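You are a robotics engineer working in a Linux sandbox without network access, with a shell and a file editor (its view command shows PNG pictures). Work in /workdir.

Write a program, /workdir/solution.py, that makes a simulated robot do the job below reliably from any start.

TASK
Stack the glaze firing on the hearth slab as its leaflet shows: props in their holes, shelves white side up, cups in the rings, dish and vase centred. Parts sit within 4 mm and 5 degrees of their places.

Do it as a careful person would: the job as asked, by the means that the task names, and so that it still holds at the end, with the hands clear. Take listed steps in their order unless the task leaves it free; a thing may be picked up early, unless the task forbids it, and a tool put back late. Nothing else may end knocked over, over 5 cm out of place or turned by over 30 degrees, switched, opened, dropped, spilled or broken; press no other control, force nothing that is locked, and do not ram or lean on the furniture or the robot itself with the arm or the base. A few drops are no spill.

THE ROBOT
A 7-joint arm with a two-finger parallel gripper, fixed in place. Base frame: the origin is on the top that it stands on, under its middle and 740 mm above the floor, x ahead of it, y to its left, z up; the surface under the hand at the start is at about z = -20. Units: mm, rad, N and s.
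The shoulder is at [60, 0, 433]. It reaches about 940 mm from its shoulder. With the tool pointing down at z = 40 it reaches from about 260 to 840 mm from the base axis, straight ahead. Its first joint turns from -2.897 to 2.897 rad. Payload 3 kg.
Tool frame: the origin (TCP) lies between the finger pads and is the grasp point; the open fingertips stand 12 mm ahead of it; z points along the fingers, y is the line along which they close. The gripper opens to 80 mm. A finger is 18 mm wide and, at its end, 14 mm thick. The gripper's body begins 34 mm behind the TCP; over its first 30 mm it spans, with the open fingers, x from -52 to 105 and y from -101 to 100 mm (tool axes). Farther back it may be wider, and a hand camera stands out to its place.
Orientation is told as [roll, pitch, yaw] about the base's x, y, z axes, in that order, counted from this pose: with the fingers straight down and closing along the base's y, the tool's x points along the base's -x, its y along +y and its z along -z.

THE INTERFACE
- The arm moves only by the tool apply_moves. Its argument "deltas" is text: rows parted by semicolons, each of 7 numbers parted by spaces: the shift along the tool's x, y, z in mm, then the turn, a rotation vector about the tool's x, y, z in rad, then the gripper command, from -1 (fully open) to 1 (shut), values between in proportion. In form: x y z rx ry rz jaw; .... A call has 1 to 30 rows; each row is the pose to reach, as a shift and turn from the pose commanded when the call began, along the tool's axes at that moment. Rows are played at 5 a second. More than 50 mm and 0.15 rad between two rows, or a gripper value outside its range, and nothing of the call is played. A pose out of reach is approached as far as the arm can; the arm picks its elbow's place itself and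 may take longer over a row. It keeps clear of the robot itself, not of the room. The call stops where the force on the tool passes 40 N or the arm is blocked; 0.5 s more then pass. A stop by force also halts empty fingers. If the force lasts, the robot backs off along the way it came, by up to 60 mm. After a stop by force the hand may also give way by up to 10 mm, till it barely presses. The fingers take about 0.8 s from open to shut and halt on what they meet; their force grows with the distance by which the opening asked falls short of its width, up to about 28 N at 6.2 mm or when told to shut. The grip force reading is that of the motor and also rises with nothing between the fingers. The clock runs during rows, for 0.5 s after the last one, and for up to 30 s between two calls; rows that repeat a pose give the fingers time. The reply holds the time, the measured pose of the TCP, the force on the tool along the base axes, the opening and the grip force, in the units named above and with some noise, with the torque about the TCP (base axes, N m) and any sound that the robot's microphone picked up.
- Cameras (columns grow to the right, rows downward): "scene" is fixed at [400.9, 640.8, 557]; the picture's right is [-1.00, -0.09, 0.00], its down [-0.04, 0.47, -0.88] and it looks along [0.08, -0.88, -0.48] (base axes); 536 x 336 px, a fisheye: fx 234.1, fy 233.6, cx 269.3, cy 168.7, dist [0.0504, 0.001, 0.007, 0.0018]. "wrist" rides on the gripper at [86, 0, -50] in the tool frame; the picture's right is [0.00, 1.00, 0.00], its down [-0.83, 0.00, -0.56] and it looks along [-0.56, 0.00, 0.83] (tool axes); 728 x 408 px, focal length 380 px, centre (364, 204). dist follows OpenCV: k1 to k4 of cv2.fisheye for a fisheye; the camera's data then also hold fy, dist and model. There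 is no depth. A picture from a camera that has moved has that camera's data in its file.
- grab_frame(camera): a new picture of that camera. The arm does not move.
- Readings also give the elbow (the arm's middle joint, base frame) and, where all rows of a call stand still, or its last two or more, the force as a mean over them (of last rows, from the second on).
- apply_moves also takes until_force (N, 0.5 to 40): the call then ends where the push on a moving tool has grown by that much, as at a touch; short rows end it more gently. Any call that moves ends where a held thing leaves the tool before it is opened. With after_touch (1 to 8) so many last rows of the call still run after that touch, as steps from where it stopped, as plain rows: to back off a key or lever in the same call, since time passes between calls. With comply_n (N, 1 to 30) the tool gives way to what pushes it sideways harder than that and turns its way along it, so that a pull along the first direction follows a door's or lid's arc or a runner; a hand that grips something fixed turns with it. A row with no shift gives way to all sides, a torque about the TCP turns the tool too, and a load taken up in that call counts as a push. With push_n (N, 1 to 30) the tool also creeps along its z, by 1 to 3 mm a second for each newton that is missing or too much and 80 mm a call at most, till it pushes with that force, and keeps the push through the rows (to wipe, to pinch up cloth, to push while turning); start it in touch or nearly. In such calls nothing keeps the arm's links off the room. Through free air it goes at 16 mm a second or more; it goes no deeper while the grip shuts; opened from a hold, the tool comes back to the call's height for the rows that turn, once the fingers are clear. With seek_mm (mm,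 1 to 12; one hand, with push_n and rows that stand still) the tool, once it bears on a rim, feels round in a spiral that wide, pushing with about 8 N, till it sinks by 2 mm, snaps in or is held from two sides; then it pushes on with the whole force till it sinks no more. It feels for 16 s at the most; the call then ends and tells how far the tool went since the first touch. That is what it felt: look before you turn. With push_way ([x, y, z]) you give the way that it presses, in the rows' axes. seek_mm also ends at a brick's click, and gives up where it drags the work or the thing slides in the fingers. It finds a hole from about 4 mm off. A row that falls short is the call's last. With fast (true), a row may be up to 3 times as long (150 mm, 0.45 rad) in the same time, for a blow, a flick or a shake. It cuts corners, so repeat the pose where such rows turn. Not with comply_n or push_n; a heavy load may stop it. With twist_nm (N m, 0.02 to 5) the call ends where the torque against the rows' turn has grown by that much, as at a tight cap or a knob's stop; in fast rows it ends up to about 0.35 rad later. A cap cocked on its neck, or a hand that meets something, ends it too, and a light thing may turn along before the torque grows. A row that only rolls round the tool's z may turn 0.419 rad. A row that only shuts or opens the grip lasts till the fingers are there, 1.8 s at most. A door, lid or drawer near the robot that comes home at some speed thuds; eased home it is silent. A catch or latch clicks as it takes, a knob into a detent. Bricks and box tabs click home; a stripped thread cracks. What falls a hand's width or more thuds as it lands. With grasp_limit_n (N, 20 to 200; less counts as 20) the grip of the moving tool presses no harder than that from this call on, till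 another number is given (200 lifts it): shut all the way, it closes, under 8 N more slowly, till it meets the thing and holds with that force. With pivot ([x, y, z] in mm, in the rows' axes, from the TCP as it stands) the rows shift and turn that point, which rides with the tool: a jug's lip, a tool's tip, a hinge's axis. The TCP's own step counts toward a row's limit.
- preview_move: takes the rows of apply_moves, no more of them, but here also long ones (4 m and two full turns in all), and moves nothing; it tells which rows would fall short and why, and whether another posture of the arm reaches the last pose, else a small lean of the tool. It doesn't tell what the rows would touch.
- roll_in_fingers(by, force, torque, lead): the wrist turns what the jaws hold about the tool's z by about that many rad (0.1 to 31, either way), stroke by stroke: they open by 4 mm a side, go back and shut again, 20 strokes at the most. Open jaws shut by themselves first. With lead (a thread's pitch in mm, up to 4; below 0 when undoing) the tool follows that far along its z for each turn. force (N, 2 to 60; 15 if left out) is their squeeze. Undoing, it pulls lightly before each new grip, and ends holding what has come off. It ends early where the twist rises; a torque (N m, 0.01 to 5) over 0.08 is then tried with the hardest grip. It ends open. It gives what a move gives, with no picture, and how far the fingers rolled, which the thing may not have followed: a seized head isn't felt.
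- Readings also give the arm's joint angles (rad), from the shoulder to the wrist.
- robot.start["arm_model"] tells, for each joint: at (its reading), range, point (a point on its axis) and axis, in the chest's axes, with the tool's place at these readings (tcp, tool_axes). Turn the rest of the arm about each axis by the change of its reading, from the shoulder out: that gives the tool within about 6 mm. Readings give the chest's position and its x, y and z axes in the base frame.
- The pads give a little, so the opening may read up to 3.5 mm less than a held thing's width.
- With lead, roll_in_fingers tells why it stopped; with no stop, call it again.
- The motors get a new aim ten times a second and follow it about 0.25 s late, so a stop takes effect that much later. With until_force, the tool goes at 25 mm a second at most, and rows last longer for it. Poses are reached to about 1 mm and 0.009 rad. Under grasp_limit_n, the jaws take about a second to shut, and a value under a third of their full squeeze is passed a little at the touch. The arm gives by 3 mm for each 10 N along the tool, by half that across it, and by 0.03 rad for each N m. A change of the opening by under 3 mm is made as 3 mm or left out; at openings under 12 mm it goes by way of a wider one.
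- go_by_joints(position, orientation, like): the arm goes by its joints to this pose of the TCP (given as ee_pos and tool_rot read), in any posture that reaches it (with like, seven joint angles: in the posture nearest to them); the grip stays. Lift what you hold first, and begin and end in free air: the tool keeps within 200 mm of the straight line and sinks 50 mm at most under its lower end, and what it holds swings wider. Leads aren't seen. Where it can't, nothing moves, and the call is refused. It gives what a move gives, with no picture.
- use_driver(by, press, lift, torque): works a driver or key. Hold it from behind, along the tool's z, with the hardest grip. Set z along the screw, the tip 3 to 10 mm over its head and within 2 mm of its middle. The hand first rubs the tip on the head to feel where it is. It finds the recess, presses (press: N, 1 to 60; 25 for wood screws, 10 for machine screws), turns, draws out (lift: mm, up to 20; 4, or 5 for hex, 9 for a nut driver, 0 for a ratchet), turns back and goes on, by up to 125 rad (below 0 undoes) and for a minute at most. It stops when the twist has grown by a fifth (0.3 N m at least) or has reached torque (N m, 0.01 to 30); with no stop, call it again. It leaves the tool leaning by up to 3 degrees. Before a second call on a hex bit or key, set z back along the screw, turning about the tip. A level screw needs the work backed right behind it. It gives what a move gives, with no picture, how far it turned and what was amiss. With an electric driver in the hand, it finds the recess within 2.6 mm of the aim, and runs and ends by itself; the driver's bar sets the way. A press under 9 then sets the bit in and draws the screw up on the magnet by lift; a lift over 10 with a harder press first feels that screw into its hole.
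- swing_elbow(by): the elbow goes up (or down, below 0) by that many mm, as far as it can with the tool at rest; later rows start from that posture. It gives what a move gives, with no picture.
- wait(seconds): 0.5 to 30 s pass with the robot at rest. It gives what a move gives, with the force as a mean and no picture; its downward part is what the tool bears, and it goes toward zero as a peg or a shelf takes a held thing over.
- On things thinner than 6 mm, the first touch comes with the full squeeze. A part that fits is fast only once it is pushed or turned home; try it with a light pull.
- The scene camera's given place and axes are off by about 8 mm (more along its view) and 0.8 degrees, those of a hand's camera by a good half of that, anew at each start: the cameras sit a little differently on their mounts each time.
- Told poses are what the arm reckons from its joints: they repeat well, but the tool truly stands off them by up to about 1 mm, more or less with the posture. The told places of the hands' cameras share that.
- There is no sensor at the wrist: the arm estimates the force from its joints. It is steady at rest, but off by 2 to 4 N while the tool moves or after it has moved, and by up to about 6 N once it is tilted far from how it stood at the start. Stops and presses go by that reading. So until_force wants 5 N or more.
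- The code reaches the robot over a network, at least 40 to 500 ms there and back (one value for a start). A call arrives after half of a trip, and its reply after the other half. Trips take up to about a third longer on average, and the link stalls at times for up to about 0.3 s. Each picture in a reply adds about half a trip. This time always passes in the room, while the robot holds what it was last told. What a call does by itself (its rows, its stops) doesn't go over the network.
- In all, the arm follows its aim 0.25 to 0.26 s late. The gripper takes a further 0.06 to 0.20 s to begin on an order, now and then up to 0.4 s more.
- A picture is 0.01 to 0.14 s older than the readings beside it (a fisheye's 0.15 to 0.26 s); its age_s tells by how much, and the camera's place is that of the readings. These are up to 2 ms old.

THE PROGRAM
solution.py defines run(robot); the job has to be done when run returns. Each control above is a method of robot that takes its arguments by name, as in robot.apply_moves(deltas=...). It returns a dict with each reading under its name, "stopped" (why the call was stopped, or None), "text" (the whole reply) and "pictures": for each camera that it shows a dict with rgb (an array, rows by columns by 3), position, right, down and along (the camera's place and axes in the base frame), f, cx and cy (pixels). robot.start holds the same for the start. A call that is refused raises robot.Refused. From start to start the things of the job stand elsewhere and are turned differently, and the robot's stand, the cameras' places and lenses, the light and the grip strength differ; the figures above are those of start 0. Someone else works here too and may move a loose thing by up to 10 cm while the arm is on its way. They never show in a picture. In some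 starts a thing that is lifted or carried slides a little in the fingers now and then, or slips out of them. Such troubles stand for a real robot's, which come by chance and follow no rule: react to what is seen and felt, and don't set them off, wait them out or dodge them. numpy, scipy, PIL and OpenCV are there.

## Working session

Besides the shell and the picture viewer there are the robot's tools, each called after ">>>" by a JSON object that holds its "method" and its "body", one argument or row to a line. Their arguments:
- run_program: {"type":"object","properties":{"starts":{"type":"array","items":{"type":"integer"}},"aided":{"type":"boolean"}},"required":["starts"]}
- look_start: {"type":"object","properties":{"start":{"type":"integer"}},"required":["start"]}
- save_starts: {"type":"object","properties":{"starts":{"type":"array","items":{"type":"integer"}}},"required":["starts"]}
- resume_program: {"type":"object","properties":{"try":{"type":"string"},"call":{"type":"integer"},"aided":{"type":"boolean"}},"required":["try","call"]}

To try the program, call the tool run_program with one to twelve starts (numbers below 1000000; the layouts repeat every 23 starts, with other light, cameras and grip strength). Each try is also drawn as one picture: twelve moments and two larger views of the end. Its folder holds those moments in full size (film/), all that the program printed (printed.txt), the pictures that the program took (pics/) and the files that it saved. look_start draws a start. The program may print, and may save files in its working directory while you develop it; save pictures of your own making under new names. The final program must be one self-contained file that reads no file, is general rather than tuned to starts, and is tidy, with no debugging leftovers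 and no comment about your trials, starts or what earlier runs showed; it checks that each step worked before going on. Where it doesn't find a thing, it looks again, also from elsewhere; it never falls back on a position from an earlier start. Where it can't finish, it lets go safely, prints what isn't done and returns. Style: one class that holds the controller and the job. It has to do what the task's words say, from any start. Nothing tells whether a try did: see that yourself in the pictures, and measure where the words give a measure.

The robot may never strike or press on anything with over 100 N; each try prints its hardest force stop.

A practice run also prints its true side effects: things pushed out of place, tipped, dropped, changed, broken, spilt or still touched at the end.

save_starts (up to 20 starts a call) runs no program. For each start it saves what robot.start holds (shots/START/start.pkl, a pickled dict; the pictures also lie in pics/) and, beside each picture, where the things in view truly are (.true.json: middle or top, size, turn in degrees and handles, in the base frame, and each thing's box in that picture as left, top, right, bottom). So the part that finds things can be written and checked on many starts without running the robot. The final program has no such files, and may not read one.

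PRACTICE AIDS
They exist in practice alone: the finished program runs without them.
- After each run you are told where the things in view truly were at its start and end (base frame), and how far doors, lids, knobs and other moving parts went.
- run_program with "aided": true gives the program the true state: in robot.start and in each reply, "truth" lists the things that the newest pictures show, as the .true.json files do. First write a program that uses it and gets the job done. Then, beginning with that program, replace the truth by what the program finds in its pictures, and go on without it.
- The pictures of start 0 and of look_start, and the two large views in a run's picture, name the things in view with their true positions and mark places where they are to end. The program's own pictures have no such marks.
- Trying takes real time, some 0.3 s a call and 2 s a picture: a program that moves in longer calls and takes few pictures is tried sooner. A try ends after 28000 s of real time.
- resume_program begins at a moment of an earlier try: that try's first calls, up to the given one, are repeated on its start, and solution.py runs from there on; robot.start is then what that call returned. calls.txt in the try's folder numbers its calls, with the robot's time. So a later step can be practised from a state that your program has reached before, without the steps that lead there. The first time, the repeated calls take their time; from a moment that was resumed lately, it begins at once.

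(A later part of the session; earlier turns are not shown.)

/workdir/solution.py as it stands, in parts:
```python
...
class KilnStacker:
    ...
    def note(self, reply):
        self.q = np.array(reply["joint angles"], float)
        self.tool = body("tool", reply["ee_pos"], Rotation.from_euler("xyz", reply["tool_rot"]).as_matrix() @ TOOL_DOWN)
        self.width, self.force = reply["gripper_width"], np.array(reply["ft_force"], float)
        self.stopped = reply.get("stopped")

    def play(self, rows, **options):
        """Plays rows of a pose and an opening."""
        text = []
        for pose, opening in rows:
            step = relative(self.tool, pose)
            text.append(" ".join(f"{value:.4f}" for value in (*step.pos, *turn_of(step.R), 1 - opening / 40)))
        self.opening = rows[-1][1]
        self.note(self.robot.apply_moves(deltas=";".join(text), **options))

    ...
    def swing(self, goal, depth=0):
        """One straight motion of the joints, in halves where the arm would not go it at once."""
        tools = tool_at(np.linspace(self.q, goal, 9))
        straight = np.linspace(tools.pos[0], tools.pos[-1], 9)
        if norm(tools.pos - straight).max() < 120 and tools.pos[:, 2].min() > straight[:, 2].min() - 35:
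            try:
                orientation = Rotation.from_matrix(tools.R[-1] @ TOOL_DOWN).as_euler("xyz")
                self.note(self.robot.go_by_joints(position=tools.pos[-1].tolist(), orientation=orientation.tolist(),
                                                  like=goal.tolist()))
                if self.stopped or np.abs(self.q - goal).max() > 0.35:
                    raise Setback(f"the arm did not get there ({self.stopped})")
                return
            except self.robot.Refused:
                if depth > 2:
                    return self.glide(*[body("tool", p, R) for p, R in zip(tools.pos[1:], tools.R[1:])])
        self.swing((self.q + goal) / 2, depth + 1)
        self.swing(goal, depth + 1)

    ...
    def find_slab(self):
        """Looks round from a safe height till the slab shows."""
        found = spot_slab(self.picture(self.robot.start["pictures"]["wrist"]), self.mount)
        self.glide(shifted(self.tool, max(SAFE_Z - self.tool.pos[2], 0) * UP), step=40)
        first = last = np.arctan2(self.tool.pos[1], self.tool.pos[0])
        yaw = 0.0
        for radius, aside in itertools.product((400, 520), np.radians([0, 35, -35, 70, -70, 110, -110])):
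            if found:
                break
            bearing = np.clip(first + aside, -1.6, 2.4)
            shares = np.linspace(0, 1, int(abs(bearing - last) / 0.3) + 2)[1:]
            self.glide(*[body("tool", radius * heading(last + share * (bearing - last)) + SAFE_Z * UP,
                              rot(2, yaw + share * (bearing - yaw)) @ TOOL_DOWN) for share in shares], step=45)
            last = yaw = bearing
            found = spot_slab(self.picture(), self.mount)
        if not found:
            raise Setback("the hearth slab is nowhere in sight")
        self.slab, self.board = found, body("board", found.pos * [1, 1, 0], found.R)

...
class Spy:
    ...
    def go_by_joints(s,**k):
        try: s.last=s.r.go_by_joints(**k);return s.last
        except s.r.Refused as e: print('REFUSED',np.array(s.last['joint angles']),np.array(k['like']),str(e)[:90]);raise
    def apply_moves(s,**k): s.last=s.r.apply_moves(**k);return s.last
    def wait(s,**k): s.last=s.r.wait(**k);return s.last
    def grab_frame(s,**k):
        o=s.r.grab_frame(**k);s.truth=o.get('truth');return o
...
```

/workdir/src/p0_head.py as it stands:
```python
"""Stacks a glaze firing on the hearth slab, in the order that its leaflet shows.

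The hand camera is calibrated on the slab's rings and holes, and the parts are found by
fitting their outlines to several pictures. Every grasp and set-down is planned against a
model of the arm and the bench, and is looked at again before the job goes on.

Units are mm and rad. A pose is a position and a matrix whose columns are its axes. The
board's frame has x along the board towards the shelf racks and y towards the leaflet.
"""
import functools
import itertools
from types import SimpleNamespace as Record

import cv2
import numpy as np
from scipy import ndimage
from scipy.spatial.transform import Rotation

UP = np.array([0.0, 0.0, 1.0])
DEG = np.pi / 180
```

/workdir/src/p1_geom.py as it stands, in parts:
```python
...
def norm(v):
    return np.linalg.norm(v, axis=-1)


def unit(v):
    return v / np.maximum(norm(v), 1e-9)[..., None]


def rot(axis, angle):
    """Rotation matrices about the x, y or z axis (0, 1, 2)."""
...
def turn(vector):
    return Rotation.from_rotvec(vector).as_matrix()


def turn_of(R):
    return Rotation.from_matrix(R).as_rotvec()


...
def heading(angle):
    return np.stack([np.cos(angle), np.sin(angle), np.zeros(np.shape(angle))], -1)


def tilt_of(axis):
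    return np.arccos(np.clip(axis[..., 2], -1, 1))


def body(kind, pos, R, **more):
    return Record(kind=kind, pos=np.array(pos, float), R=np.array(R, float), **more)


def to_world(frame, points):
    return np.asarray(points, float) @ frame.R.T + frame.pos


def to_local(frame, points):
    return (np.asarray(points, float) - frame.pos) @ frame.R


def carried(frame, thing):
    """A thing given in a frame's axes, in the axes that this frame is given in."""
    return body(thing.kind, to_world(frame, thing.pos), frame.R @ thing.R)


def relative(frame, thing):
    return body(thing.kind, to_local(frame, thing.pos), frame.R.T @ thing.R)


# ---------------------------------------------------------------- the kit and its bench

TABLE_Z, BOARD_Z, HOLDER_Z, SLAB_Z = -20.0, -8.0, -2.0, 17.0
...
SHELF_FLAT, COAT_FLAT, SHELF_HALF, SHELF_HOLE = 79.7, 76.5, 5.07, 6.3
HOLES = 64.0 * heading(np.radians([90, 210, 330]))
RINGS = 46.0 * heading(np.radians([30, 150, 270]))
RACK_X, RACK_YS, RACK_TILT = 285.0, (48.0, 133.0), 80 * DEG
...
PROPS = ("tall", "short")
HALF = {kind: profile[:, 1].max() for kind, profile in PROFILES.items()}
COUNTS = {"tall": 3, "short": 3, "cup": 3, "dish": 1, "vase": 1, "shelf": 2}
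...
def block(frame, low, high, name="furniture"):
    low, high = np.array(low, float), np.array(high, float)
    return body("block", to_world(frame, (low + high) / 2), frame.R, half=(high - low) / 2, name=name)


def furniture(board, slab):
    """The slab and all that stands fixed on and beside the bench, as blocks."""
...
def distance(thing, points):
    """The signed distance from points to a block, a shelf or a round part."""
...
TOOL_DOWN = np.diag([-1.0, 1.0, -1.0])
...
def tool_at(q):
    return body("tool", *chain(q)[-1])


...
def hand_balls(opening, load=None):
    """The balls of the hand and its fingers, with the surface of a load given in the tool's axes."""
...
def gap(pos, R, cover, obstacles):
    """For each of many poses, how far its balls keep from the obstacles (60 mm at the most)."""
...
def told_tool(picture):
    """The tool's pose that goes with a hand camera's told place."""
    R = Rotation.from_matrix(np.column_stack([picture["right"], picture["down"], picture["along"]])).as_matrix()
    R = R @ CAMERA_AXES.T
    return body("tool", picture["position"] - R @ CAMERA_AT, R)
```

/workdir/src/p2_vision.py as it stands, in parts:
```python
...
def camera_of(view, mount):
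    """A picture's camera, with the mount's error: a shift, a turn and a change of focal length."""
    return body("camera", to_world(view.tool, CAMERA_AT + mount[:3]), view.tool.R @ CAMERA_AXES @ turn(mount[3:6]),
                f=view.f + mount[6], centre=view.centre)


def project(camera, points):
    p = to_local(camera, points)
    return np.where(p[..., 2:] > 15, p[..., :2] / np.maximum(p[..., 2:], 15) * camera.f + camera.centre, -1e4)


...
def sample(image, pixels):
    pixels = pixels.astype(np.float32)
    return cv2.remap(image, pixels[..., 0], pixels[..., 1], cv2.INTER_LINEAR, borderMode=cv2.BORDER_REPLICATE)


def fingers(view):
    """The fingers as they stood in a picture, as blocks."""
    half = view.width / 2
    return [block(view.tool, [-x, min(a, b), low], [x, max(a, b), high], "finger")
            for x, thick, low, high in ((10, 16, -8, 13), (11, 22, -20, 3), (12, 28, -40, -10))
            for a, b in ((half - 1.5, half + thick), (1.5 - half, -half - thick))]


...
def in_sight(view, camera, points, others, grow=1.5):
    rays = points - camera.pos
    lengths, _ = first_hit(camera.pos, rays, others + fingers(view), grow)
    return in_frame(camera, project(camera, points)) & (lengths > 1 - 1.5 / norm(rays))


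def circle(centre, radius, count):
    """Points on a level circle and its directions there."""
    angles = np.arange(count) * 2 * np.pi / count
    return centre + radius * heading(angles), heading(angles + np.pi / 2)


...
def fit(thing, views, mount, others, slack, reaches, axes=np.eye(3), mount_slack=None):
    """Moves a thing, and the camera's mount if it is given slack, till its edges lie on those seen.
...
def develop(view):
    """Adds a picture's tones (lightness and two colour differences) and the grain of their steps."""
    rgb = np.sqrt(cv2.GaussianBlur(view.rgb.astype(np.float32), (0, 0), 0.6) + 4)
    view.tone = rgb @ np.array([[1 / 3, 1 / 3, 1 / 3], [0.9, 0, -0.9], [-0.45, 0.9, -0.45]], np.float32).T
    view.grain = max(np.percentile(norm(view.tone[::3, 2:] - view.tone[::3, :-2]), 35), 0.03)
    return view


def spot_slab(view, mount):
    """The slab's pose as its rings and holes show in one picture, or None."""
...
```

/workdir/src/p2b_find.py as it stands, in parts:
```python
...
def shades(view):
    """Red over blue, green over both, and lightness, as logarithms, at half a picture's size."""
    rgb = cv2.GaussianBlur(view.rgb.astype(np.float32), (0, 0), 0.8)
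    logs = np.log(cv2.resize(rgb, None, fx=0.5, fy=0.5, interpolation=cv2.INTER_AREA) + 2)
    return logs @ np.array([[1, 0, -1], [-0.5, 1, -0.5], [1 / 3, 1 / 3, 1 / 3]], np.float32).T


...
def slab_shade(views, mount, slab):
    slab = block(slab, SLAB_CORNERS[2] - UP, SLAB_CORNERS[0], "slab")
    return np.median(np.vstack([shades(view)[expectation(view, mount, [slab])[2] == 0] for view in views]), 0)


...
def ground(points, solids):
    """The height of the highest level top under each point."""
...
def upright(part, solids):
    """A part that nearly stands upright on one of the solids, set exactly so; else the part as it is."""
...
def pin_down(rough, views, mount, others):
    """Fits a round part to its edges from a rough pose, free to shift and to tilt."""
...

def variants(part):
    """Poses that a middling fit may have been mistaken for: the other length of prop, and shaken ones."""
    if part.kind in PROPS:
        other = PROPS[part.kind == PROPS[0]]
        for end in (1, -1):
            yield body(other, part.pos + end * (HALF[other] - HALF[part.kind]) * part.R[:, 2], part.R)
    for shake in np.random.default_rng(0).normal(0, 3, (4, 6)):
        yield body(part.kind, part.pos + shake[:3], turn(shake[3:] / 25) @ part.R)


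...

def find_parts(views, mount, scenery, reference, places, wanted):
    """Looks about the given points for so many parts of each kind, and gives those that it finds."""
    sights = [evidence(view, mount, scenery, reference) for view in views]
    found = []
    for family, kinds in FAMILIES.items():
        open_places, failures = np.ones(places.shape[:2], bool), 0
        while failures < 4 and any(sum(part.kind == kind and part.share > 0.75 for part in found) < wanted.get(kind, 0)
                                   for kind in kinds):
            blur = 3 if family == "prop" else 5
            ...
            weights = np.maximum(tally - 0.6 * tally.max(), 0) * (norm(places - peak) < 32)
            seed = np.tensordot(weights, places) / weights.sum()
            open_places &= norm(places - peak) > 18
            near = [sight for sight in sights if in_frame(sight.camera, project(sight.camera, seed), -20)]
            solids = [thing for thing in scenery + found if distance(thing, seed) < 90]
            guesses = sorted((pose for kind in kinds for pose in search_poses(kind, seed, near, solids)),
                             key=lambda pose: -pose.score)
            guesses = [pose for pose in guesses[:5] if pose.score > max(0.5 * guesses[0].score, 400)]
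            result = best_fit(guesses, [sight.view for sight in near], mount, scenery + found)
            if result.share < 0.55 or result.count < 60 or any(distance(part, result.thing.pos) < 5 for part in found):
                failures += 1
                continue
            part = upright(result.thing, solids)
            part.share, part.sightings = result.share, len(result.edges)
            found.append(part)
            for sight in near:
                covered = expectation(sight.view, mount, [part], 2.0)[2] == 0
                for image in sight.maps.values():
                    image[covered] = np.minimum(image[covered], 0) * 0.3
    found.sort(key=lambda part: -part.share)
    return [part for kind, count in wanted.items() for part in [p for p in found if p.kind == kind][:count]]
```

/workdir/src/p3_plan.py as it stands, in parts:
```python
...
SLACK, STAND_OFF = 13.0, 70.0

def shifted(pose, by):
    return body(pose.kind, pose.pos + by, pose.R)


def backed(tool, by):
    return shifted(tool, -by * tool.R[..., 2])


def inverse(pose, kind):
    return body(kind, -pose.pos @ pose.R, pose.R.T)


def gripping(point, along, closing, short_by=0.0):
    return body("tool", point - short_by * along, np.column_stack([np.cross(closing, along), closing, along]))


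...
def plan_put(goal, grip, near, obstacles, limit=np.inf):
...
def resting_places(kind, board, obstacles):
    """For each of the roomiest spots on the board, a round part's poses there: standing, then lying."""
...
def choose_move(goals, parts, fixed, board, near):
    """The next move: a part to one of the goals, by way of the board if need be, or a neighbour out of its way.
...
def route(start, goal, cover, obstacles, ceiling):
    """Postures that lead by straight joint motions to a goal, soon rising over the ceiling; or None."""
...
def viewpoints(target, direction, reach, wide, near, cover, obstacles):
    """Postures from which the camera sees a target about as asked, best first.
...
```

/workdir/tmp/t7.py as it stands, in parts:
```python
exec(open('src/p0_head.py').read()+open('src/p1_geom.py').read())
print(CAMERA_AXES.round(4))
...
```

```bash
cd /workdir; cat > src/p4_ctrl.py <<'E'

# ---------------------------------------------------------------- the controller and the job

# The leaflet's steps: the kind of part, its tier, the places on that tier and their height over the slab.
CENTRE = np.zeros((1, 3))
LEAFLET = [("tall", 0, HOLES, 35.0), ("cup", 0, RINGS, 20.5), ("shelf", 0, CENTRE, 75.0),
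           ("short", 1, HOLES, 102.5), ("dish", 1, CENTRE, 95.0), ("shelf", 1, CENTRE, 130.0),
           ("vase", 2, CENTRE, 176.0)]
NAMES = {"tall": "tall prop", "short": "short prop"}

# Views in the board's frame: a target, the way to look, the distance and the axis that lies across the picture.
SLAB_VIEWS = [((0, 0, 17), (-0.6, -0.2, -1), 260, 1), ((0, 0, 17), (0, -0.6, -1), 220, 0),
              ((0, 0, 17), (0.6, 0, -1), 240, 1), ((0, 0, 17), (0, 0.5, -1), 200, 0)]
BENCH_VIEWS = ([((x, 45, 0), (0, 0.3, -1), 360, 0) for x in (-340, -120, 100, 370)]
               + [((340, -80, 0), (-0.3, 0, -1), 330, 1), ((230, 30, 0), (0.7, 0, -1), 320, 1)]
               + [((x, -115, 0), (0, 0.1, -1), 360, 0) for x in (340, 130, -100, -330)]
               + [((x, -35, 0), (0, -0.35, -1), 360, 0) for x in (-330, -100, 130, 340)])
NOOK_VIEWS = ([((400, y, 0), (-0.35, 0, -1), 330, 1) for y in (-100, 100)]
              + [((x, 110, 0), (0.45, 0, -1), 330, 1) for x in (260, 60, -140, -340)]
              + [((x, -40, 0), (-0.5, 0, -1), 380, 1) for x in (-400, -200, 0, 200)])
SAFE_Z, PARTS_TOP, MOVES, SETBACKS = 350.0, 85.0, 40, 14


class Setback(Exception):
    """A step did not work; the job goes on after a fresh look at the spot named."""

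    def __init__(self, why, spot=None):
        super().__init__(why)
        self.spot = spot


class Stuck(Exception):
    """The job cannot go on."""


class KilnStacker:
    def __init__(self, robot):
        self.robot = robot
        self.opening, self.load, self.held_width = 80.0, None, 0.0
        self.board = self.slab = self.reference = None
        self.mount = np.zeros(7)
        self.parts = []
        self.steps = [Record(kind=kind, tier=tier, spot=spot, height=height, part=None)
                      for kind, tier, spots, height in LEAFLET for spot in spots]
        self.note(robot.start)
        self.camera_drift = told_tool(robot.start["pictures"]["wrist"]).pos - self.tool.pos

    # ------------------------------------------------------------ what is known

    def note(self, reply):
        self.q = np.array(reply["joint angles"], float)
        self.tool = body("tool", reply["ee_pos"], Rotation.from_euler("xyz", reply["tool_rot"]).as_matrix() @ TOOL_DOWN)
        self.width, self.stopped = reply["gripper_width"], reply.get("stopped")

    def placed(self):
        return [step.part for step in self.steps if step.part]

    def fixed(self):
        return furniture(self.board, self.slab) + self.placed()

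    def obstacles(self, but=None):
        return [thing for thing in self.fixed() + self.parts if thing is not but]

    def cover(self):
        return hand_balls(self.width, self.load)

    def ceiling(self):
        """The space in which loose parts may stand."""
        return block(self.board, [-480, -260, -60], [500, 180, PARTS_TOP])

    def support(self, tier):
        return ([self.slab] + [step.part for step in self.steps if step.kind == "shelf"])[tier]

    def goal_of(self, step):
        support = self.support(step.tier)
        R = rot(2, np.arctan2(support.R[1, 0], support.R[0, 0]))
        return body(step.kind, [*(support.pos + R @ step.spot)[:2], SLAB_Z + step.height], R)

    def open_steps(self):
        """The places of the first of the leaflet's steps that is not done."""
        undone = [step for step in self.steps if not step.part]
        return [step for step in undone if (step.kind, step.tier) == (undone[0].kind, undone[0].tier)]

    def top_steps(self):
        """The steps that are done and not covered by a shelf."""
        done = [step for step in self.steps if step.part]
        covered = [step.tier for step in done if step.kind == "shelf"]
        return [step for step in done if step.tier not in covered or (step.kind, step.tier) == ("shelf", covered[-1])]

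    def missing(self):
        known = [part.kind for part in self.placed() + self.parts]
        return {kind: count - known.count(kind) for kind, count in COUNTS.items() if count > known.count(kind)}

    # ------------------------------------------------------------ moving

    def moved(self, reply):
        """Takes in a motion's reply, and tells of a load that has left the fingers."""
        self.note(reply)
        if self.load and self.width < self.held_width - 6:
            kind, self.load = self.load.kind, None
            raise Setback(f"the {NAMES.get(kind, kind)} slipped out of the fingers", self.tool.pos * [1, 1, 0])

    def play(self, rows, **options):
        """Plays rows of a pose and an opening."""
        text = []
        for pose, opening in rows:
            step = relative(self.tool, pose)
            text.append(" ".join(f"{value:.4f}" for value in (*step.pos, *turn_of(step.R), 1 - opening / 40)))
        self.opening = rows[-1][1]
        self.moved(self.robot.apply_moves(deltas=";".join(text), **options))

    def glide(self, *poses, step=20.0, **options):
        """Moves the tool through poses along straight lines; False if it was stopped."""
        rows, last = [], self.tool
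        for pose in poses:
            twist = turn_of(last.R.T @ pose.R)
            count = int(max(norm(pose.pos - last.pos) / step, norm(twist) / 0.08)) + 1
            rows += [(body("tool", last.pos + share * (pose.pos - last.pos), last.R @ turn(share * twist)),
                      self.opening) for share in np.linspace(0, 1, count + 1)[1:]]
            last = pose
        for first in range(0, len(rows), 30):
            self.play(rows[first:first + 30], **options)
            if self.stopped:
                return False
        return True

    def set_fingers(self, *openings):
        self.play([(self.tool, float(np.clip(opening, 0, 80))) for opening in openings])

    def swing(self, goal, depth=0):
        """One straight motion of the joints, in halves where the arm would not go it at once."""
        tools = tool_at(np.linspace(self.q, goal, 9))
        straight = np.linspace(tools.pos[0], tools.pos[-1], 9)
        if norm(tools.pos - straight).max() < 120 and tools.pos[:, 2].min() > straight[:, 2].min() - 35:
            try:
                orientation = Rotation.from_matrix(tools.R[-1] @ TOOL_DOWN).as_euler("xyz")
                self.moved(self.robot.go_by_joints(position=tools.pos[-1].tolist(), orientation=orientation.tolist(),
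                                                   like=goal.tolist()))
                return not self.stopped and np.abs(self.q - goal).max() < 0.35
            except self.robot.Refused:
                if depth > 2:
                    return self.glide(*[body("tool", p, R) for p, R in zip(tools.pos[1:], tools.R[1:])])
        return self.swing((self.q + goal) / 2, depth + 1) and self.swing(goal, depth + 1)

    def travel(self, goal):
        """Goes to a posture by a way that keeps clear of everything known; False if it doesn't get there."""
        if np.abs(goal - self.q).max() < 0.02:
            return True
        way = route(self.q, goal, self.cover(), self.obstacles(), self.ceiling())
        return way is not None and all(self.swing(q) for q in way)

    def rise(self):
        """Lifts the hand over the parts, if that is free."""
        up = shifted(self.tool, np.linspace(0, 1, 6)[:, None] * np.clip(220 - self.tool.pos[2], 0, 120) * UP)
        room = gap(up.pos, up.R, self.cover(), self.obstacles())
        if room.min() >= min(room[0] - 1, 8) and norm(up.pos[-1] - up.pos[0]) > 5:
            self.glide(body("tool", up.pos[-1], up.R), until_force=15)

    # ------------------------------------------------------------ looking

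    def picture(self, told=None):
        if told is None:
            self.moved(self.robot.wait(seconds=0.5))
            told = self.robot.grab_frame(camera="wrist")["pictures"]["wrist"]
        return develop(Record(rgb=told["rgb"], tool=shifted(told_tool(told), -self.camera_drift), width=self.width,
                              f=told["f"], centre=np.array([told["cx"], told["cy"]]) - 0.5))

    def look_from(self, spots):
        """Pictures of places, each given in the board's frame by a target, a direction and a distance."""
        if self.opening < 75:
            self.set_fingers(80)
        views = []
        for target, direction, reach, wide in spots:
            options = viewpoints(to_world(self.board, target), self.board.R @ direction, reach,
                                 None if wide is None else self.board.R[:, wide], self.q, self.cover(),
                                 self.obstacles() + [self.ceiling()])
            if any(self.travel(q) for q in options[:3]):
                views.append(self.picture())
        return views

    def look_round(self, spot, reach=290):
        """Pictures of a spot from three sides."""
        directions = 0.5 * heading(np.arctan2(spot[1], spot[0]) + np.radians([-85, 0, 85])) - UP
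        return self.look_from([(to_local(self.board, spot), d @ self.board.R, reach, None) for d in directions])

    def find_slab(self):
        """Looks round from a safe height till the slab shows."""
        found = spot_slab(self.picture(self.robot.start["pictures"]["wrist"]), self.mount)
        self.glide(shifted(self.tool, max(SAFE_Z - self.tool.pos[2], 0) * UP), step=40)
        first = last = np.arctan2(self.tool.pos[1], self.tool.pos[0])
        yaw = 0.0
        for radius, aside in itertools.product((400, 520), np.radians([0, 35, -35, 70, -70, 110, -110])):
            if found:
                break
            bearing = np.clip(first + aside, -1.6, 2.4)
            shares = np.linspace(0, 1, int(abs(bearing - last) / 0.3) + 2)[1:]
            self.glide(*[body("tool", radius * heading(last + share * (bearing - last)) + SAFE_Z * UP,
                              rot(2, yaw + share * (bearing - yaw)) @ TOOL_DOWN) for share in shares], step=45)
            last = yaw = bearing
            found = spot_slab(self.picture(), self.mount)
        if not found:
            raise Stuck("the hearth slab is nowhere in sight")
        self.slab, self.board = found, body("board", found.pos * [1, 1, 0], found.R)

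    def calibrate(self):
        """Measures the camera's mount on the slab; gives the pictures taken, which show the whole bench."""
        for _ in range(3):
            self.parts = racked_shelves(self.board)
            close = self.look_from(SLAB_VIEWS)
            slab = next(filter(None, (spot_slab(view, self.mount) for view in close[::-1])), self.slab)
            rough = fit(slab, close, self.mount, [], (10, 10, 0.05, 0.001, 0.001, 0.003), (12, 8, 5, 3),
                        mount_slack=(8, 8, 10, 0.003, 0.003, 0.003, 0.3))
            self.slab, self.board = rough.thing, body("board", rough.thing.pos * [1, 1, 0], rough.thing.R)
            views = self.look_from(BENCH_VIEWS)
            fine = fit(rough.thing, close + views, rough.mount, self.parts, (10, 10, 0.05, 0.001, 0.001, 0.03),
                       (6, 4, 2.5, 1.5, 1), mount_slack=(8, 8, 10, 0.012, 0.012, 0.012, 2))
            if fine.share > 0.7:
                self.slab, self.mount, self.parts = fine.thing, fine.mount, []
                self.board = body("board", self.slab.pos * [1, 1, 0], self.slab.R)
                self.reference = slab_shade(close, self.mount, self.slab)
                return views
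        raise Stuck("the camera could not be calibrated on the slab")

    def match(self, thing, views, slack, axes=np.eye(3), others=()):
        """A known thing's fit to pictures, within a slack about its known pose."""
        others = [other for other in self.obstacles(thing) if (other.kind, thing.kind) != ("block", "slab")
                  or other.name != "slab"] + list(others)
        return fit(thing, views, self.mount, others, slack, (4, 2.5, 1.5), axes)

    def check_slab(self, views):
        """Follows the slab, if it has been shifted."""
        if any(step.tier for step in self.top_steps()) or any(step.kind == "shelf" for step in self.top_steps()):
            return
        result = self.match(self.slab, views, (3, 3, 0.05, 0.001, 0.001, 0.02))
        if result.count > 150 and result.share < 0.6:
            fits = [self.match(slab, views, (6, 6, 0.05, 0.001, 0.001, 0.04), others=())
                    for slab in filter(None, (spot_slab(view, self.mount) for view in views))]
            result = max([result] + fits, key=lambda entry: entry.share)
        if result.count > 150 and result.share > 0.6 and pose_error(result.thing, self.slab)[0] > 1.2:
            self.slab = result.thing

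    def remeasure(self, part, views):
        """A known part as pictures show it now: as it was if they show too little of it, None if it has gone."""
        others = self.obstacles(part)
        if part.kind == "shelf":
            result = fit_shelf([part], views, self.mount, others)
        else:
            result = best_fit([part], views, self.mount, others, part.kind)
        if result.count < 50:
            return part
        if result.share < 0.55:
            return None
        if len(result.edges) < 2:
            return part if pose_error(result.thing, part)[0] < 6 else None
        return measured(result, others)

    def take_stock(self, views):
        """Brings what is known of the slab, the stack and the loose parts up to date with new pictures."""
        self.check_slab(views)
        unsure = []
        for step in self.top_steps()[::-1]:
            step.part, unsure = None, unsure + [step.part]
        self.parts += unsure
        for part in list(self.parts):
            now = self.remeasure(part, views)
            self.parts = [other for other in self.parts if other is not part] + ([now] if now else [])
        if "shelf" in self.missing():
            self.parts += find_shelves(views, self.mount, self.obstacles(), self.reference, self.board,
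                                       self.missing()["shelf"])
        if set(self.missing()) - {"shelf"}:
            self.parts += find_parts(views, self.mount, self.obstacles(), self.reference,
                                     search_places(self.board, self.obstacles()), self.missing())
        for step in self.steps:
            if not step.part and self.support(step.tier):
                step.part = next((part for part in self.parts if in_place(part, self.goal_of(step))), None)
                self.parts = [part for part in self.parts if part is not step.part]

    def search(self, views):
        """Takes stock, and looks again from elsewhere for parts that are missing or were poorly seen."""
        self.take_stock(views)
        for spots in (NOOK_VIEWS, BENCH_VIEWS) if len(views) > 6 else (BENCH_VIEWS, NOOK_VIEWS):
            if self.missing():
                self.take_stock(self.look_from(spots))
        for spot in [part.pos for part in self.parts if not part.sure]:
            if any(not part.sure and norm(part.pos - spot) < 20 for part in self.parts):
                self.take_stock(self.look_round(spot))

    # ------------------------------------------------------------ handling

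    def sighted_shift(self, part):
        """How far a part that is about to be taken lies from where it is expected; None if it isn't there."""
        result = self.match(part, [self.picture()], (1, 1, 0.6, 0.01, 0.01, 0.01))
        shift = result.thing.pos - part.pos
        if result.count < 15:
            return np.zeros(3)
        return shift if result.share > 0.45 and norm(shift) < 4 else None

    def take(self, move):
        """Grasps a part and lifts it off its place."""
        stand, part, name = move.take, move.part, NAMES.get(move.part.kind, move.part.kind)
        self.set_fingers(stand.opening)
        if not self.travel(stand.q_back):
            raise Setback(f"the arm did not get to the {name}", part.pos)
        shift = self.sighted_shift(part)
        if shift is None:
            raise Setback(f"the {name} is not where it was", part.pos)
        tool = shifted(stand.tool, shift * (part.kind != "shelf"))
        if not self.glide(backed(tool, STAND_OFF - 10), tool, step=6, until_force=14):
            trouble = f"the hand met something on its way to the {name}"
        elif self.sighted_shift(part) is None:
            trouble = f"the {name} is not between the fingers"
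        else:
            self.set_fingers(*np.arange(stand.opening - 4, move.grip.width, -4) if stand.opening > 30 + move.grip.width else [], 0)
            trouble = None if -5 < self.width - move.grip.width < 3 else f"the fingers did not close well on the {name}"
        if trouble:
            self.set_fingers(stand.opening)
            self.glide(backed(tool, STAND_OFF))
            raise Setback(trouble, part.pos)
        self.parts = [other for other in self.parts if other is not part]
        self.load, self.held_width = relative(self.tool, shifted(stand.part, tool.pos - stand.tool.pos)), self.width
        self.glide(shifted(tool, 0.2 * stand.lift), step=4)
        self.glide(shifted(tool, stand.lift), step=14)

    def check_load(self, view):
        """Measures how the load sits in the fingers, where it may have slid."""
        result = fit_held(carried(view.tool, self.load), view, self.mount, self.obstacles())
        self.load = relative(view.tool, result.thing)

    def stack_shift(self, view):
        """How far the top of the stack seems to stand off its known place; None if it isn't there."""
        things = [step.part for step in self.top_steps()]
        things += [] if any(thing.kind == "shelf" for thing in things) else [self.slab]
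        load = [carried(view.tool, self.load)]
        fits = [self.match(thing, [view], (1, 1, 0.3, 0.002, 0.002, 0.003), others=load) for thing in things]
        seen = [(result, result.thing.pos - thing.pos) for result, thing in zip(fits, things) if result.count >= 30]
        if sum(result.count for result, _ in seen) > 80 and max(result.share for result, _ in seen) < 0.35:
            return None
        weights = [result.met.sum() * (result.share > 0.6) * (norm(shift) < 3) for result, shift in seen]
        return sum((w * shift for w, (_, shift) in zip(weights, seen)), np.zeros(3)) * [1, 1, 0] / (sum(weights) + 15)

    def lower(self, stand, onto_stack):
        """Brings the load down on its place, by sight and then by touch; tells what kept it from there, or None."""
        if not self.travel(stand.q_up):
            return "way"
        for height in (norm(stand.lift), 9.0):
            view = self.picture()
            self.check_load(view)
            shift = self.stack_shift(view) if onto_stack else np.zeros(3)
            if shift is None:
                self.glide(shifted(stand.tool, stand.lift))
                return "stack"
            tool = carried(shifted(stand.part, shift), inverse(self.load, "tool"))
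            if height > 9 and (norm(tool.pos - stand.tool.pos) > 7 or norm(turn_of(tool.R @ stand.tool.R.T)) > 0.1):
                return "grip"
            way = unit(stand.lift)
            if height > 9:
                free = self.glide(shifted(tool, 0.8 * stand.lift), shifted(tool, 9 * way), step=6, until_force=12)
            else:
                self.glide(shifted(tool, 7 * way), shifted(tool, -way), step=1.5, until_force=8)
                free = (self.tool.pos - tool.pos) @ way < 2.4
            if not free:
                self.glide(shifted(tool, stand.lift), step=10)
                return "touch"
        return None

    def release(self, opening):
        """Opens the fingers, slowly where the load sinks with them, and backs away."""
        steps = np.arange(self.width + 3.5, opening - 2, 3.5) if self.load.kind == "shelf" else []
        self.load = None
        self.set_fingers(*steps, opening)
        tool = self.tool
        self.glide(backed(tool, 20), step=8)
        self.glide(backed(tool, STAND_OFF))

    def put(self, move, onto_stack):
        """Sets the load at its goal; where that fails, back where it came from."""
        stand, name = move.put, NAMES.get(move.part.kind, move.part.kind)
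        for _ in range(4):
            trouble = self.lower(stand, onto_stack)
            if not trouble:
                return self.release(stand.opening)
            grip = Record(tool=inverse(self.load, "tool"), width=move.grip.width)
            stand = trouble != "stack" and plan_put(move.goal, grip, self.q, self.obstacles())
            if not stand:
                break
        places = [move.part] if move.part.kind == "shelf" else [move.part] + [
            pose for poses in resting_places(move.part.kind, self.board, self.obstacles()) for pose in poses]
        for place in places:
            grip = Record(tool=inverse(self.load, "tool"), width=move.grip.width)
            stand = move.take if place.kind == "shelf" else plan_put(place, grip, self.q, self.obstacles())
            if stand and not self.lower(stand, False):
                self.release(stand.opening)
                self.parts.append(body(place.kind, place.pos, place.R, sure=False))
                raise Setback(f"the {name} would not go to its place", move.goal.pos)
        raise Stuck(f"there is no way to set the {name} down")

    def confirm(self, step):
        """Whether one picture shows a part in its place, and its neighbours still in theirs."""
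        view, goal = self.picture(), step.part
        result = self.match(goal, [view], (2.5, 2.5, 0.5, 0.012, 0.012, 0.001))
        shift, tilt = pose_error(result.thing, goal)
        if result.count < 30 or result.share < 0.6 or shift > 2.0 or tilt > 2.5 * DEG:
            return False
        step.part = body(goal.kind, [*result.thing.pos[:2], goal.pos[2]], goal.R, sure=True)
        fits = [(self.match(other.part, [view], (1.5, 1.5, 0.5, 0.01, 0.01, 0.005)), other.part)
                for other in self.top_steps() if other is not step]
        return all(result.count < 40 or (result.share > 0.45 and pose_error(result.thing, part)[0] < 2.5)
                   for result, part in fits)

    def let_go(self):
        """Lowers what the hand still holds till it touches, and leaves it there."""
        self.glide(shifted(self.tool, -300 * UP), step=5, until_force=8)
        self.release(self.width + 20)

    # ------------------------------------------------------------ the job

    def inspect_stack(self):
        top = max([SLAB_Z] + [part.pos[2] for part in self.placed()])
        self.search(self.look_round(np.r_[self.slab.pos[:2], top], 270))

    def advance(self):
        """Makes one move toward the next of the leaflet's steps."""
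        steps = self.open_steps()
        goals = [self.goal_of(step) for step in steps]
        move = choose_move(goals, self.parts, self.fixed(), self.board, self.q)
        if not move:
            name = NAMES.get(steps[0].kind, steps[0].kind)
            spot = next((part.pos for part in self.parts if part.kind == steps[0].kind), None)
            raise Setback(f"there is no way to bring a {name} to its place", spot)
        step = next((step for step, goal in zip(steps, goals) if goal is move.goal), None)
        self.take(move)
        self.put(move, step is not None)
        part = body(move.goal.kind, move.goal.pos, move.goal.R, sure=False)
        if not step:
            self.parts.append(part)
            return self.search(self.look_round(part.pos))
        step.part = part
        following = self.open_steps()
        if part.kind == "shelf" or not following or following[0].kind == "shelf" or not self.confirm(step):
            self.inspect_stack()

    def stack(self):
        self.find_slab()
        self.search(self.calibrate())
        setbacks, doubt = 0, None
        for _ in range(MOVES):
            try:
                if doubt:
                    self.rise()
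                    self.search(self.look_from(BENCH_VIEWS) if doubt.spot is None else self.look_round(doubt.spot, 320))
                    doubt = None
                if not self.open_steps():
                    return
                self.advance()
            except Setback as setback:
                print(f"Looking again: {setback}.")
                setbacks, doubt = setbacks + 1, setback
                if setbacks > SETBACKS:
                    break
        raise Stuck("too many tries went wrong")

    def run(self):
        try:
            self.stack()
            print("The firing is stacked.")
        except (Stuck, self.robot.Refused) as reason:
            undone = [NAMES.get(step.kind, step.kind) for step in self.steps if not step.part]
            print(f"Stopped: {reason}. Not in place: {', '.join(undone)}.")
            with contextlib.suppress(Setback, self.robot.Refused):
                if self.load:
                    self.let_go()


E
cat > src/p5_run.py <<'E'
def run(robot):
    KilnStacker(robot).run()
E
sed -i 's/^import functools/import contextlib\nimport functools/' src/p0_head.py
python3 - <<'E'
s=open('src/p2b_find.py').read()
a=s.index('def variants');b=s.index('def find_parts')
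s=s[:a]+'''def variants(part, kinds):
    """Poses that a middling fit may have been mistaken for: a prop of the other length, and shaken ones."""
    for kind, end in itertools.product(set(kinds) - {part.kind}, (1, -1)):
        yield body(kind, part.pos + end * (HALF[kind] - HALF[part.kind]) * part.R[:, 2], part.R)
    for shake in np.random.default_rng(0).normal(0, 3, (4, 6)):
        yield body(part.kind, part.pos + shake[:3], turn(shake[3:] / 25) @ part.R)


def best_fit(guesses, views, mount, others, *kinds):
    """The best fit from rough poses and then from its variants; it stops at one that meets nearly all its edges."""
    def improve(result, poses):
        for rough in poses:
            if result.share < 0.8:
                result = max(result, pin_down(rough, views, mount, others), key=lambda entry: entry.share)
        return result

    result = improve(Record(share=-1, count=0), guesses)
    return improve(result, variants(result.thing, kinds)) if result.share > 0.35 else result


def measured(result, solids):
    """The part of a fit, marked as sure where several pictures agree on it well."""
    part = result.thing if result.thing.kind == "shelf" else upright(result.thing, solids)
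    return body(part.kind, part.pos, part.R, share=result.share,
                sure=len(result.edges) > 1 and result.count > 120 and result.share > 0.7)


def search_places(board, things):
    """A grid of the points at which a loose part may be."""
    xs, ys = np.arange(-470, 520, 7.0), np.arange(-250, 180, 7.0)
    plan = to_world(board, np.stack(np.broadcast_arrays(xs, ys[:, None], 200.0), -1))
    floor = plan * [1, 1, 0] + ground(plan, things)[..., None] * UP
    return (floor[:, :, None] + np.arange(12, 64, 10)[:, None] * UP).reshape(len(ys), -1, 3)


'''+s[b:]
s=s.replace("mount, scenery + found)\n            if result.share","mount, scenery + found, *kinds)\n            if result.share")
s=s.replace('''            part = upright(result.thing, solids)
            part.share, part.sightings = result.share, len(result.edges)
''','''            part = measured(result, solids)
''')
s+='''

def racked_shelves(board):
    return [carried(board, body("shelf", [RACK_X, y, 71.3], rot(0, RACK_TILT) @ rot(2, -90 * DEG))) for y in RACK_YS]


def fit_shelf(guesses, views, mount, others):
    fits = [fit(guess, views, mount, others, (4, 4, 4, 0.03, 0.03, 0.03), (7, 4, 2.5, 1.5), guess.R) for guess in guesses]
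    return max(fits, key=lambda result: result.share)


def whiteness(shelf, views, mount, others, reference):
    """How much whiter a shelf's top face looks than the slab, and its other face browner; 0 if neither shows."""
    votes_cast = [0.0]
    for view, side in itertools.product(views, (1, -1)):
        camera = camera_of(view, mount)
        points = to_world(shelf, np.vstack([circle(side * SHELF_HALF * UP, r, 12)[0] for r in (25, 50)]))
        seen = in_sight(view, camera, points, others)
        if side * unit(to_local(shelf, camera.pos))[2] > 0.2 and seen.sum() > 5:
            warmth = np.median(sample(shades(view), project(camera, points[None, seen]) / 2)[..., 0]) - reference[0]
            votes_cast.append(side * (0.08 - warmth))
    return np.mean(votes_cast)


def find_shelves(views, mount, scenery, reference, board, wanted):
    """Looks for shelves in the racks, either way round and anywhere along them."""
    found, racked = [], racked_shelves(board)
    for shelf in racked:
        if len(found) == wanted or any(t.kind == "shelf" and norm(t.pos - shelf.pos) < 40 for t in scenery):
            continue
        others = scenery + [other for other in racked if other is not shelf and wanted > 1]
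        if whiteness(shelf, views, mount, others, reference) < 0:
            shelf = body("shelf", shelf.pos, shelf.R @ rot(0, np.pi))
        turns = [body("shelf", shelf.pos, shelf.R @ rot(2, angle)) for angle in (0, np.pi / 3)]
        for shifts in ([0], [10, -10, 20, -20, 30, -30, 40, -40]):
            result = fit_shelf([shifted(pose, shift * board.R[:, 0]) for pose in turns for shift in shifts],
                               views, mount, others)
            if result.share > 0.65 and result.count > 100:
                found.append(measured(result, []))
                break
    return found


def fit_held(load, view, mount, others):
    """A held part's fit. It lies between the pads, so it can only have slid along them and turned on them."""
    def attempt(start, loose):
        slack = np.array([3, 0.4, 3, 0.005, 0.06, 0.005]) if loose else np.array([0.7, 0.3, 0.7, 0.004, 0.008, 0.004])
        return fit(start, [view], mount, others, slack, (4, 2.5, 1.5, 1) if loose else (1.5, 1), view.tool.R)

    def slid(x, z, angle):
        held = relative(view.tool, load)
        return carried(view.tool, body(load.kind, rot(1, angle) @ held.pos + [x, 0, z], rot(1, angle) @ held.R))

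    result, free = attempt(load, False), attempt(load, True)
    shift, tilt = pose_error(free.thing, result.thing)
    if free.share > max(result.share - 0.03, 0.6) and (shift > 1.5 or tilt > 0.025):
        result = free
    slides = [(x, z, 0) for x, z in ((0, 6), (6, 0), (-6, 0), (0, -6), (0, 13), (13, 0), (-13, 0))]
    for x, z, angle in slides + [(0, z, sign * a) for a in (0.15, 0.3, 0.5, 0.75) for z in (0, 6) for sign in (1, -1)]:
        if result.share < 0.75:
            other = attempt(slid(x, z, angle), True)
            result = other if other.share > max(result.share + 0.12, 0.6) and other.count >= 25 else result
    return result


def pose_error(thing, goal):
    """How far a thing is from a pose, and the angle by which it is turned in a way that shows."""
    if thing.kind in ("shelf", "slab"):
        angle = min(norm(turn_of(thing.R @ rot(2, k * 120 * DEG) @ goal.R.T)) for k in range(3))
    else:
        along = thing.R[:, 2] @ goal.R[:, 2]
        angle = np.arccos(np.clip(abs(along) if thing.kind in PROPS else along, -1, 1))
    return norm(thing.pos - goal.pos), angle


def in_place(part, goal):
    if part.kind != goal.kind:
        return False
    shift, angle = pose_error(part, goal)
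    seated = part.kind != "shelf" or tilt_of(part.R[:, 2]) < 1.5 * DEG
    return shift < 2.8 and angle < 3.5 * DEG and seated
'''
open('src/p2b_find.py','w').write(s)
s=open('src/p3_plan.py').read()
a=s.index('def shifted');b=s.index('def gripping');blk=s[a:b];s=s[:a]+s[b:]
open('src/p3_plan.py','w').write(s)
s=open('src/p1_geom.py').read()
s=s.replace("# ---------------------------------------------------------------- the kit",blk+"# ---------------------------------------------------------------- the kit")
open('src/p1_geom.py','w').write(s)
E
cat > mk.sh <<'E'
#!/bin/sh
cd /workdir; cat src/p0_head.py src/p1_geom.py src/p2_vision.py src/p2b_find.py src/p3_plan.py src/p4_ctrl.py ${@:-src/p5_run.py} > solution.py; python3 -c "import solution"
E
./mk.sh; cat tmp/a.txt tmp/b.txt
```

```text
== 1
    detour cup [-440.   54.    1.] lean90 d[0. 0. 4.] c8.0(t0.4 p0.3) tooltilt 1/0 to [-195.   10.   14.] [-0.71  0.71  0.  ] 19s
    cup [-195.   10.   14.] lean60 d[6. 0. 8.] c6.6(t1.0 p3.8) tooltilt 30/60
     4.1 0.4 0.2 6.6 0.7 1.1 5.5/9/0.7/y133 4.0 3.5 1.5 1.0 2.1/0/0.7/y48 0.7 69s
== 4
    detour short [  92. -127.   19.] lean0 d[ 0.  0. 14.] c1.3(t0.1 p1.2) tooltilt 0/0 to [165. 100.  18.] [0. 0. 1.] 11s
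    detour tall [ 126. -195.   -6.] lean100 d[7. 0. 6.] c7.9(t0.5 p0.3) tooltilt 10/10 to [-315.  100.    6.] [-0.97 -0.26  0.  ] 22s
     0.2 0.9 3.8 0.6 0.6 0.9 5.1/9/0.7/y133 1.3 1.1 0.4 1.1 2.0/0/0.9/y48 0.7 78s
== 11
    detour cup [-442.  -36.    0.] lean120 d[6. 0. 1.] c10.7(t1.9 p0.5) tooltilt 33/30 to [-210.   10.   14.] [-0.26  0.97  0.  ] 38s
    cup [-210.   10.   14.] lean60 d[6. 0. 8.] c6.0(t0.6 p3.6) tooltilt 31/60
     0.2 0.4 0.1 6.0 0.7 1.0 5.5/9/0.7/y133 1.2 0.5 0.8 0.7 2.0/0/0.9/y48 0.7 75s
== 12
    detour cup [-441.   38.    0.] lean90 d[ 4.  0. 10.] c8.6(t0.5 p0.2) tooltilt 10/10 to [-195.   10.   14.] [-0.97 -0.26  0.  ] 30s
    cup [-195.   10.   14.] lean60 d[6. 0. 8.] c6.7(t0.9 p4.1) tooltilt 31/60
    cup [-393. -113.   13.] lean30 d[ 3.  0. 11.] c5.9(t1.2 p3.7) tooltilt 30/30
     4.0 4.7 4.0 6.7 0.8 5.9 5.1/9/0.2/y133 4.0 1.1 0.4 0.8 1.8/0/0.7/y48 0.7 93s
```

```bash
cd /workdir && ls && cat mk.sh && cat tmp/a.txt tmp/b.txt | tail -80; ps aux | grep t23 | head; wc -l src/*.py
```

```text
mk.sh
pics
runs
shots
solution.py
src
start0
tmp
#!/bin/sh
cd /workdir; cat src/p0_head.py src/p1_geom.py src/p2_vision.py src/p2b_find.py src/p3_plan.py src/p4_ctrl.py ${@:-src/p5_run.py} > solution.py; python3 -c "import solution"
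== 1
    detour cup [-440.   54.    1.] lean90 d[0. 0. 4.] c8.0(t0.4 p0.3) tooltilt 1/0 to [-195.   10.   14.] [-0.71  0.71  0.  ] 19s
    cup [-195.   10.   14.] lean60 d[6. 0. 8.] c6.6(t1.0 p3.8) tooltilt 30/60
     4.1 0.4 0.2 6.6 0.7 1.1 5.5/9/0.7/y133 4.0 3.5 1.5 1.0 2.1/0/0.7/y48 0.7 69s
== 4
    detour short [  92. -127.   19.] lean0 d[ 0.  0. 14.] c1.3(t0.1 p1.2) tooltilt 0/0 to [165. 100.  18.] [0. 0. 1.] 11s
    detour tall [ 126. -195.   -6.] lean100 d[7. 0. 6.] c7.9(t0.5 p0.3) tooltilt 10/10 to [-315.  100.    6.] [-0.97 -0.26  0.  ] 22s
     0.2 0.9 3.8 0.6 0.6 0.9 5.1/9/0.7/y133 1.3 1.1 0.4 1.1 2.0/0/0.9/y48 0.7 78s
== 11
    detour cup [-442.  -36.    0.] lean120 d[6. 0. 1.] c10.7(t1.9 p0.5) tooltilt 33/30 to [-210.   10.   14.] [-0.26  0.97  0.  ] 38s
    cup [-210.   10.   14.] lean60 d[6. 0. 8.] c6.0(t0.6 p3.6) tooltilt 31/60
     0.2 0.4 0.1 6.0 0.7 1.0 5.5/9/0.7/y133 1.2 0.5 0.8 0.7 2.0/0/0.9/y48 0.7 75s
== 0
    detour tall [   6. -204.   -6.] lean90 d[4. 0. 7.] c5.9(t0.3 p0.3) tooltilt 1/0 to [-165.   55.    6.] [0.71 0.71 0.  ] 87s
     3.6 0.4 0.3 0.6 0.6 0.4 5.0/9/0.2/y133 4.3 0.9 1.2 0.9 1.9/0/0.9/y48 0.8 134s
== 12
    detour cup [-441.   38.    0.] lean90 d[ 4.  0. 10.] c8.6(t0.5 p0.2) tooltilt 10/10 to [-195.   10.   14.] [-0.97 -0.26  0.  ] 30s
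    cup [-195.   10.   14.] lean60 d[6. 0. 8.] c6.7(t0.9 p4.1) tooltilt 31/60
    cup [-393. -113.   13.] lean30 d[ 3.  0. 11.] c5.9(t1.2 p3.7) tooltilt 30/30
     4.0 4.7 4.0 6.7 0.8 5.9 5.1/9/0.2/y133 4.0 1.1 0.4 0.8 1.8/0/0.7/y48 0.7 93s
== 19
    detour cup [-202. -209.    0.] lean130 d[5. 0. 0.] c13.3(t4.7 p0.7) tooltilt 43/41 to [-195.  100.   14.] [0.97 0.26 0.  ] 44s
    detour cup [-195.  100.   14.] lean70 d[ 0.  0. 10.] c8.6(t0.5 p1.3) tooltilt 20/20 to [165. 100.  14.] [-0.97  0.26  0.  ] 36s
    detour cup [165. 100.  14.] lean60 d[ 0.  0. 16.] c4.1(t0.5 p2.0) tooltilt 30/60 to [-195.  100.   12.] [0. 0. 1.] 26s
     0.3 0.4 0.3 0.7 0.8 0.7 5.5/9/0.7/y133 2.0 0.6 0.5 0.7 1.8/0/0.7/y48 2.9 223s
agent     3681  0.0  0.0   4320  2628 ?        S    17:39   0:00 grep t23
   22 src/p0_head.py
  301 src/p1_geom.py
  253 src/p2_vision.py
  299 src/p2b_find.py
  323 src/p3_plan.py
  473 src/p4_ctrl.py
    2 src/p5_run.py
 1673 total
```

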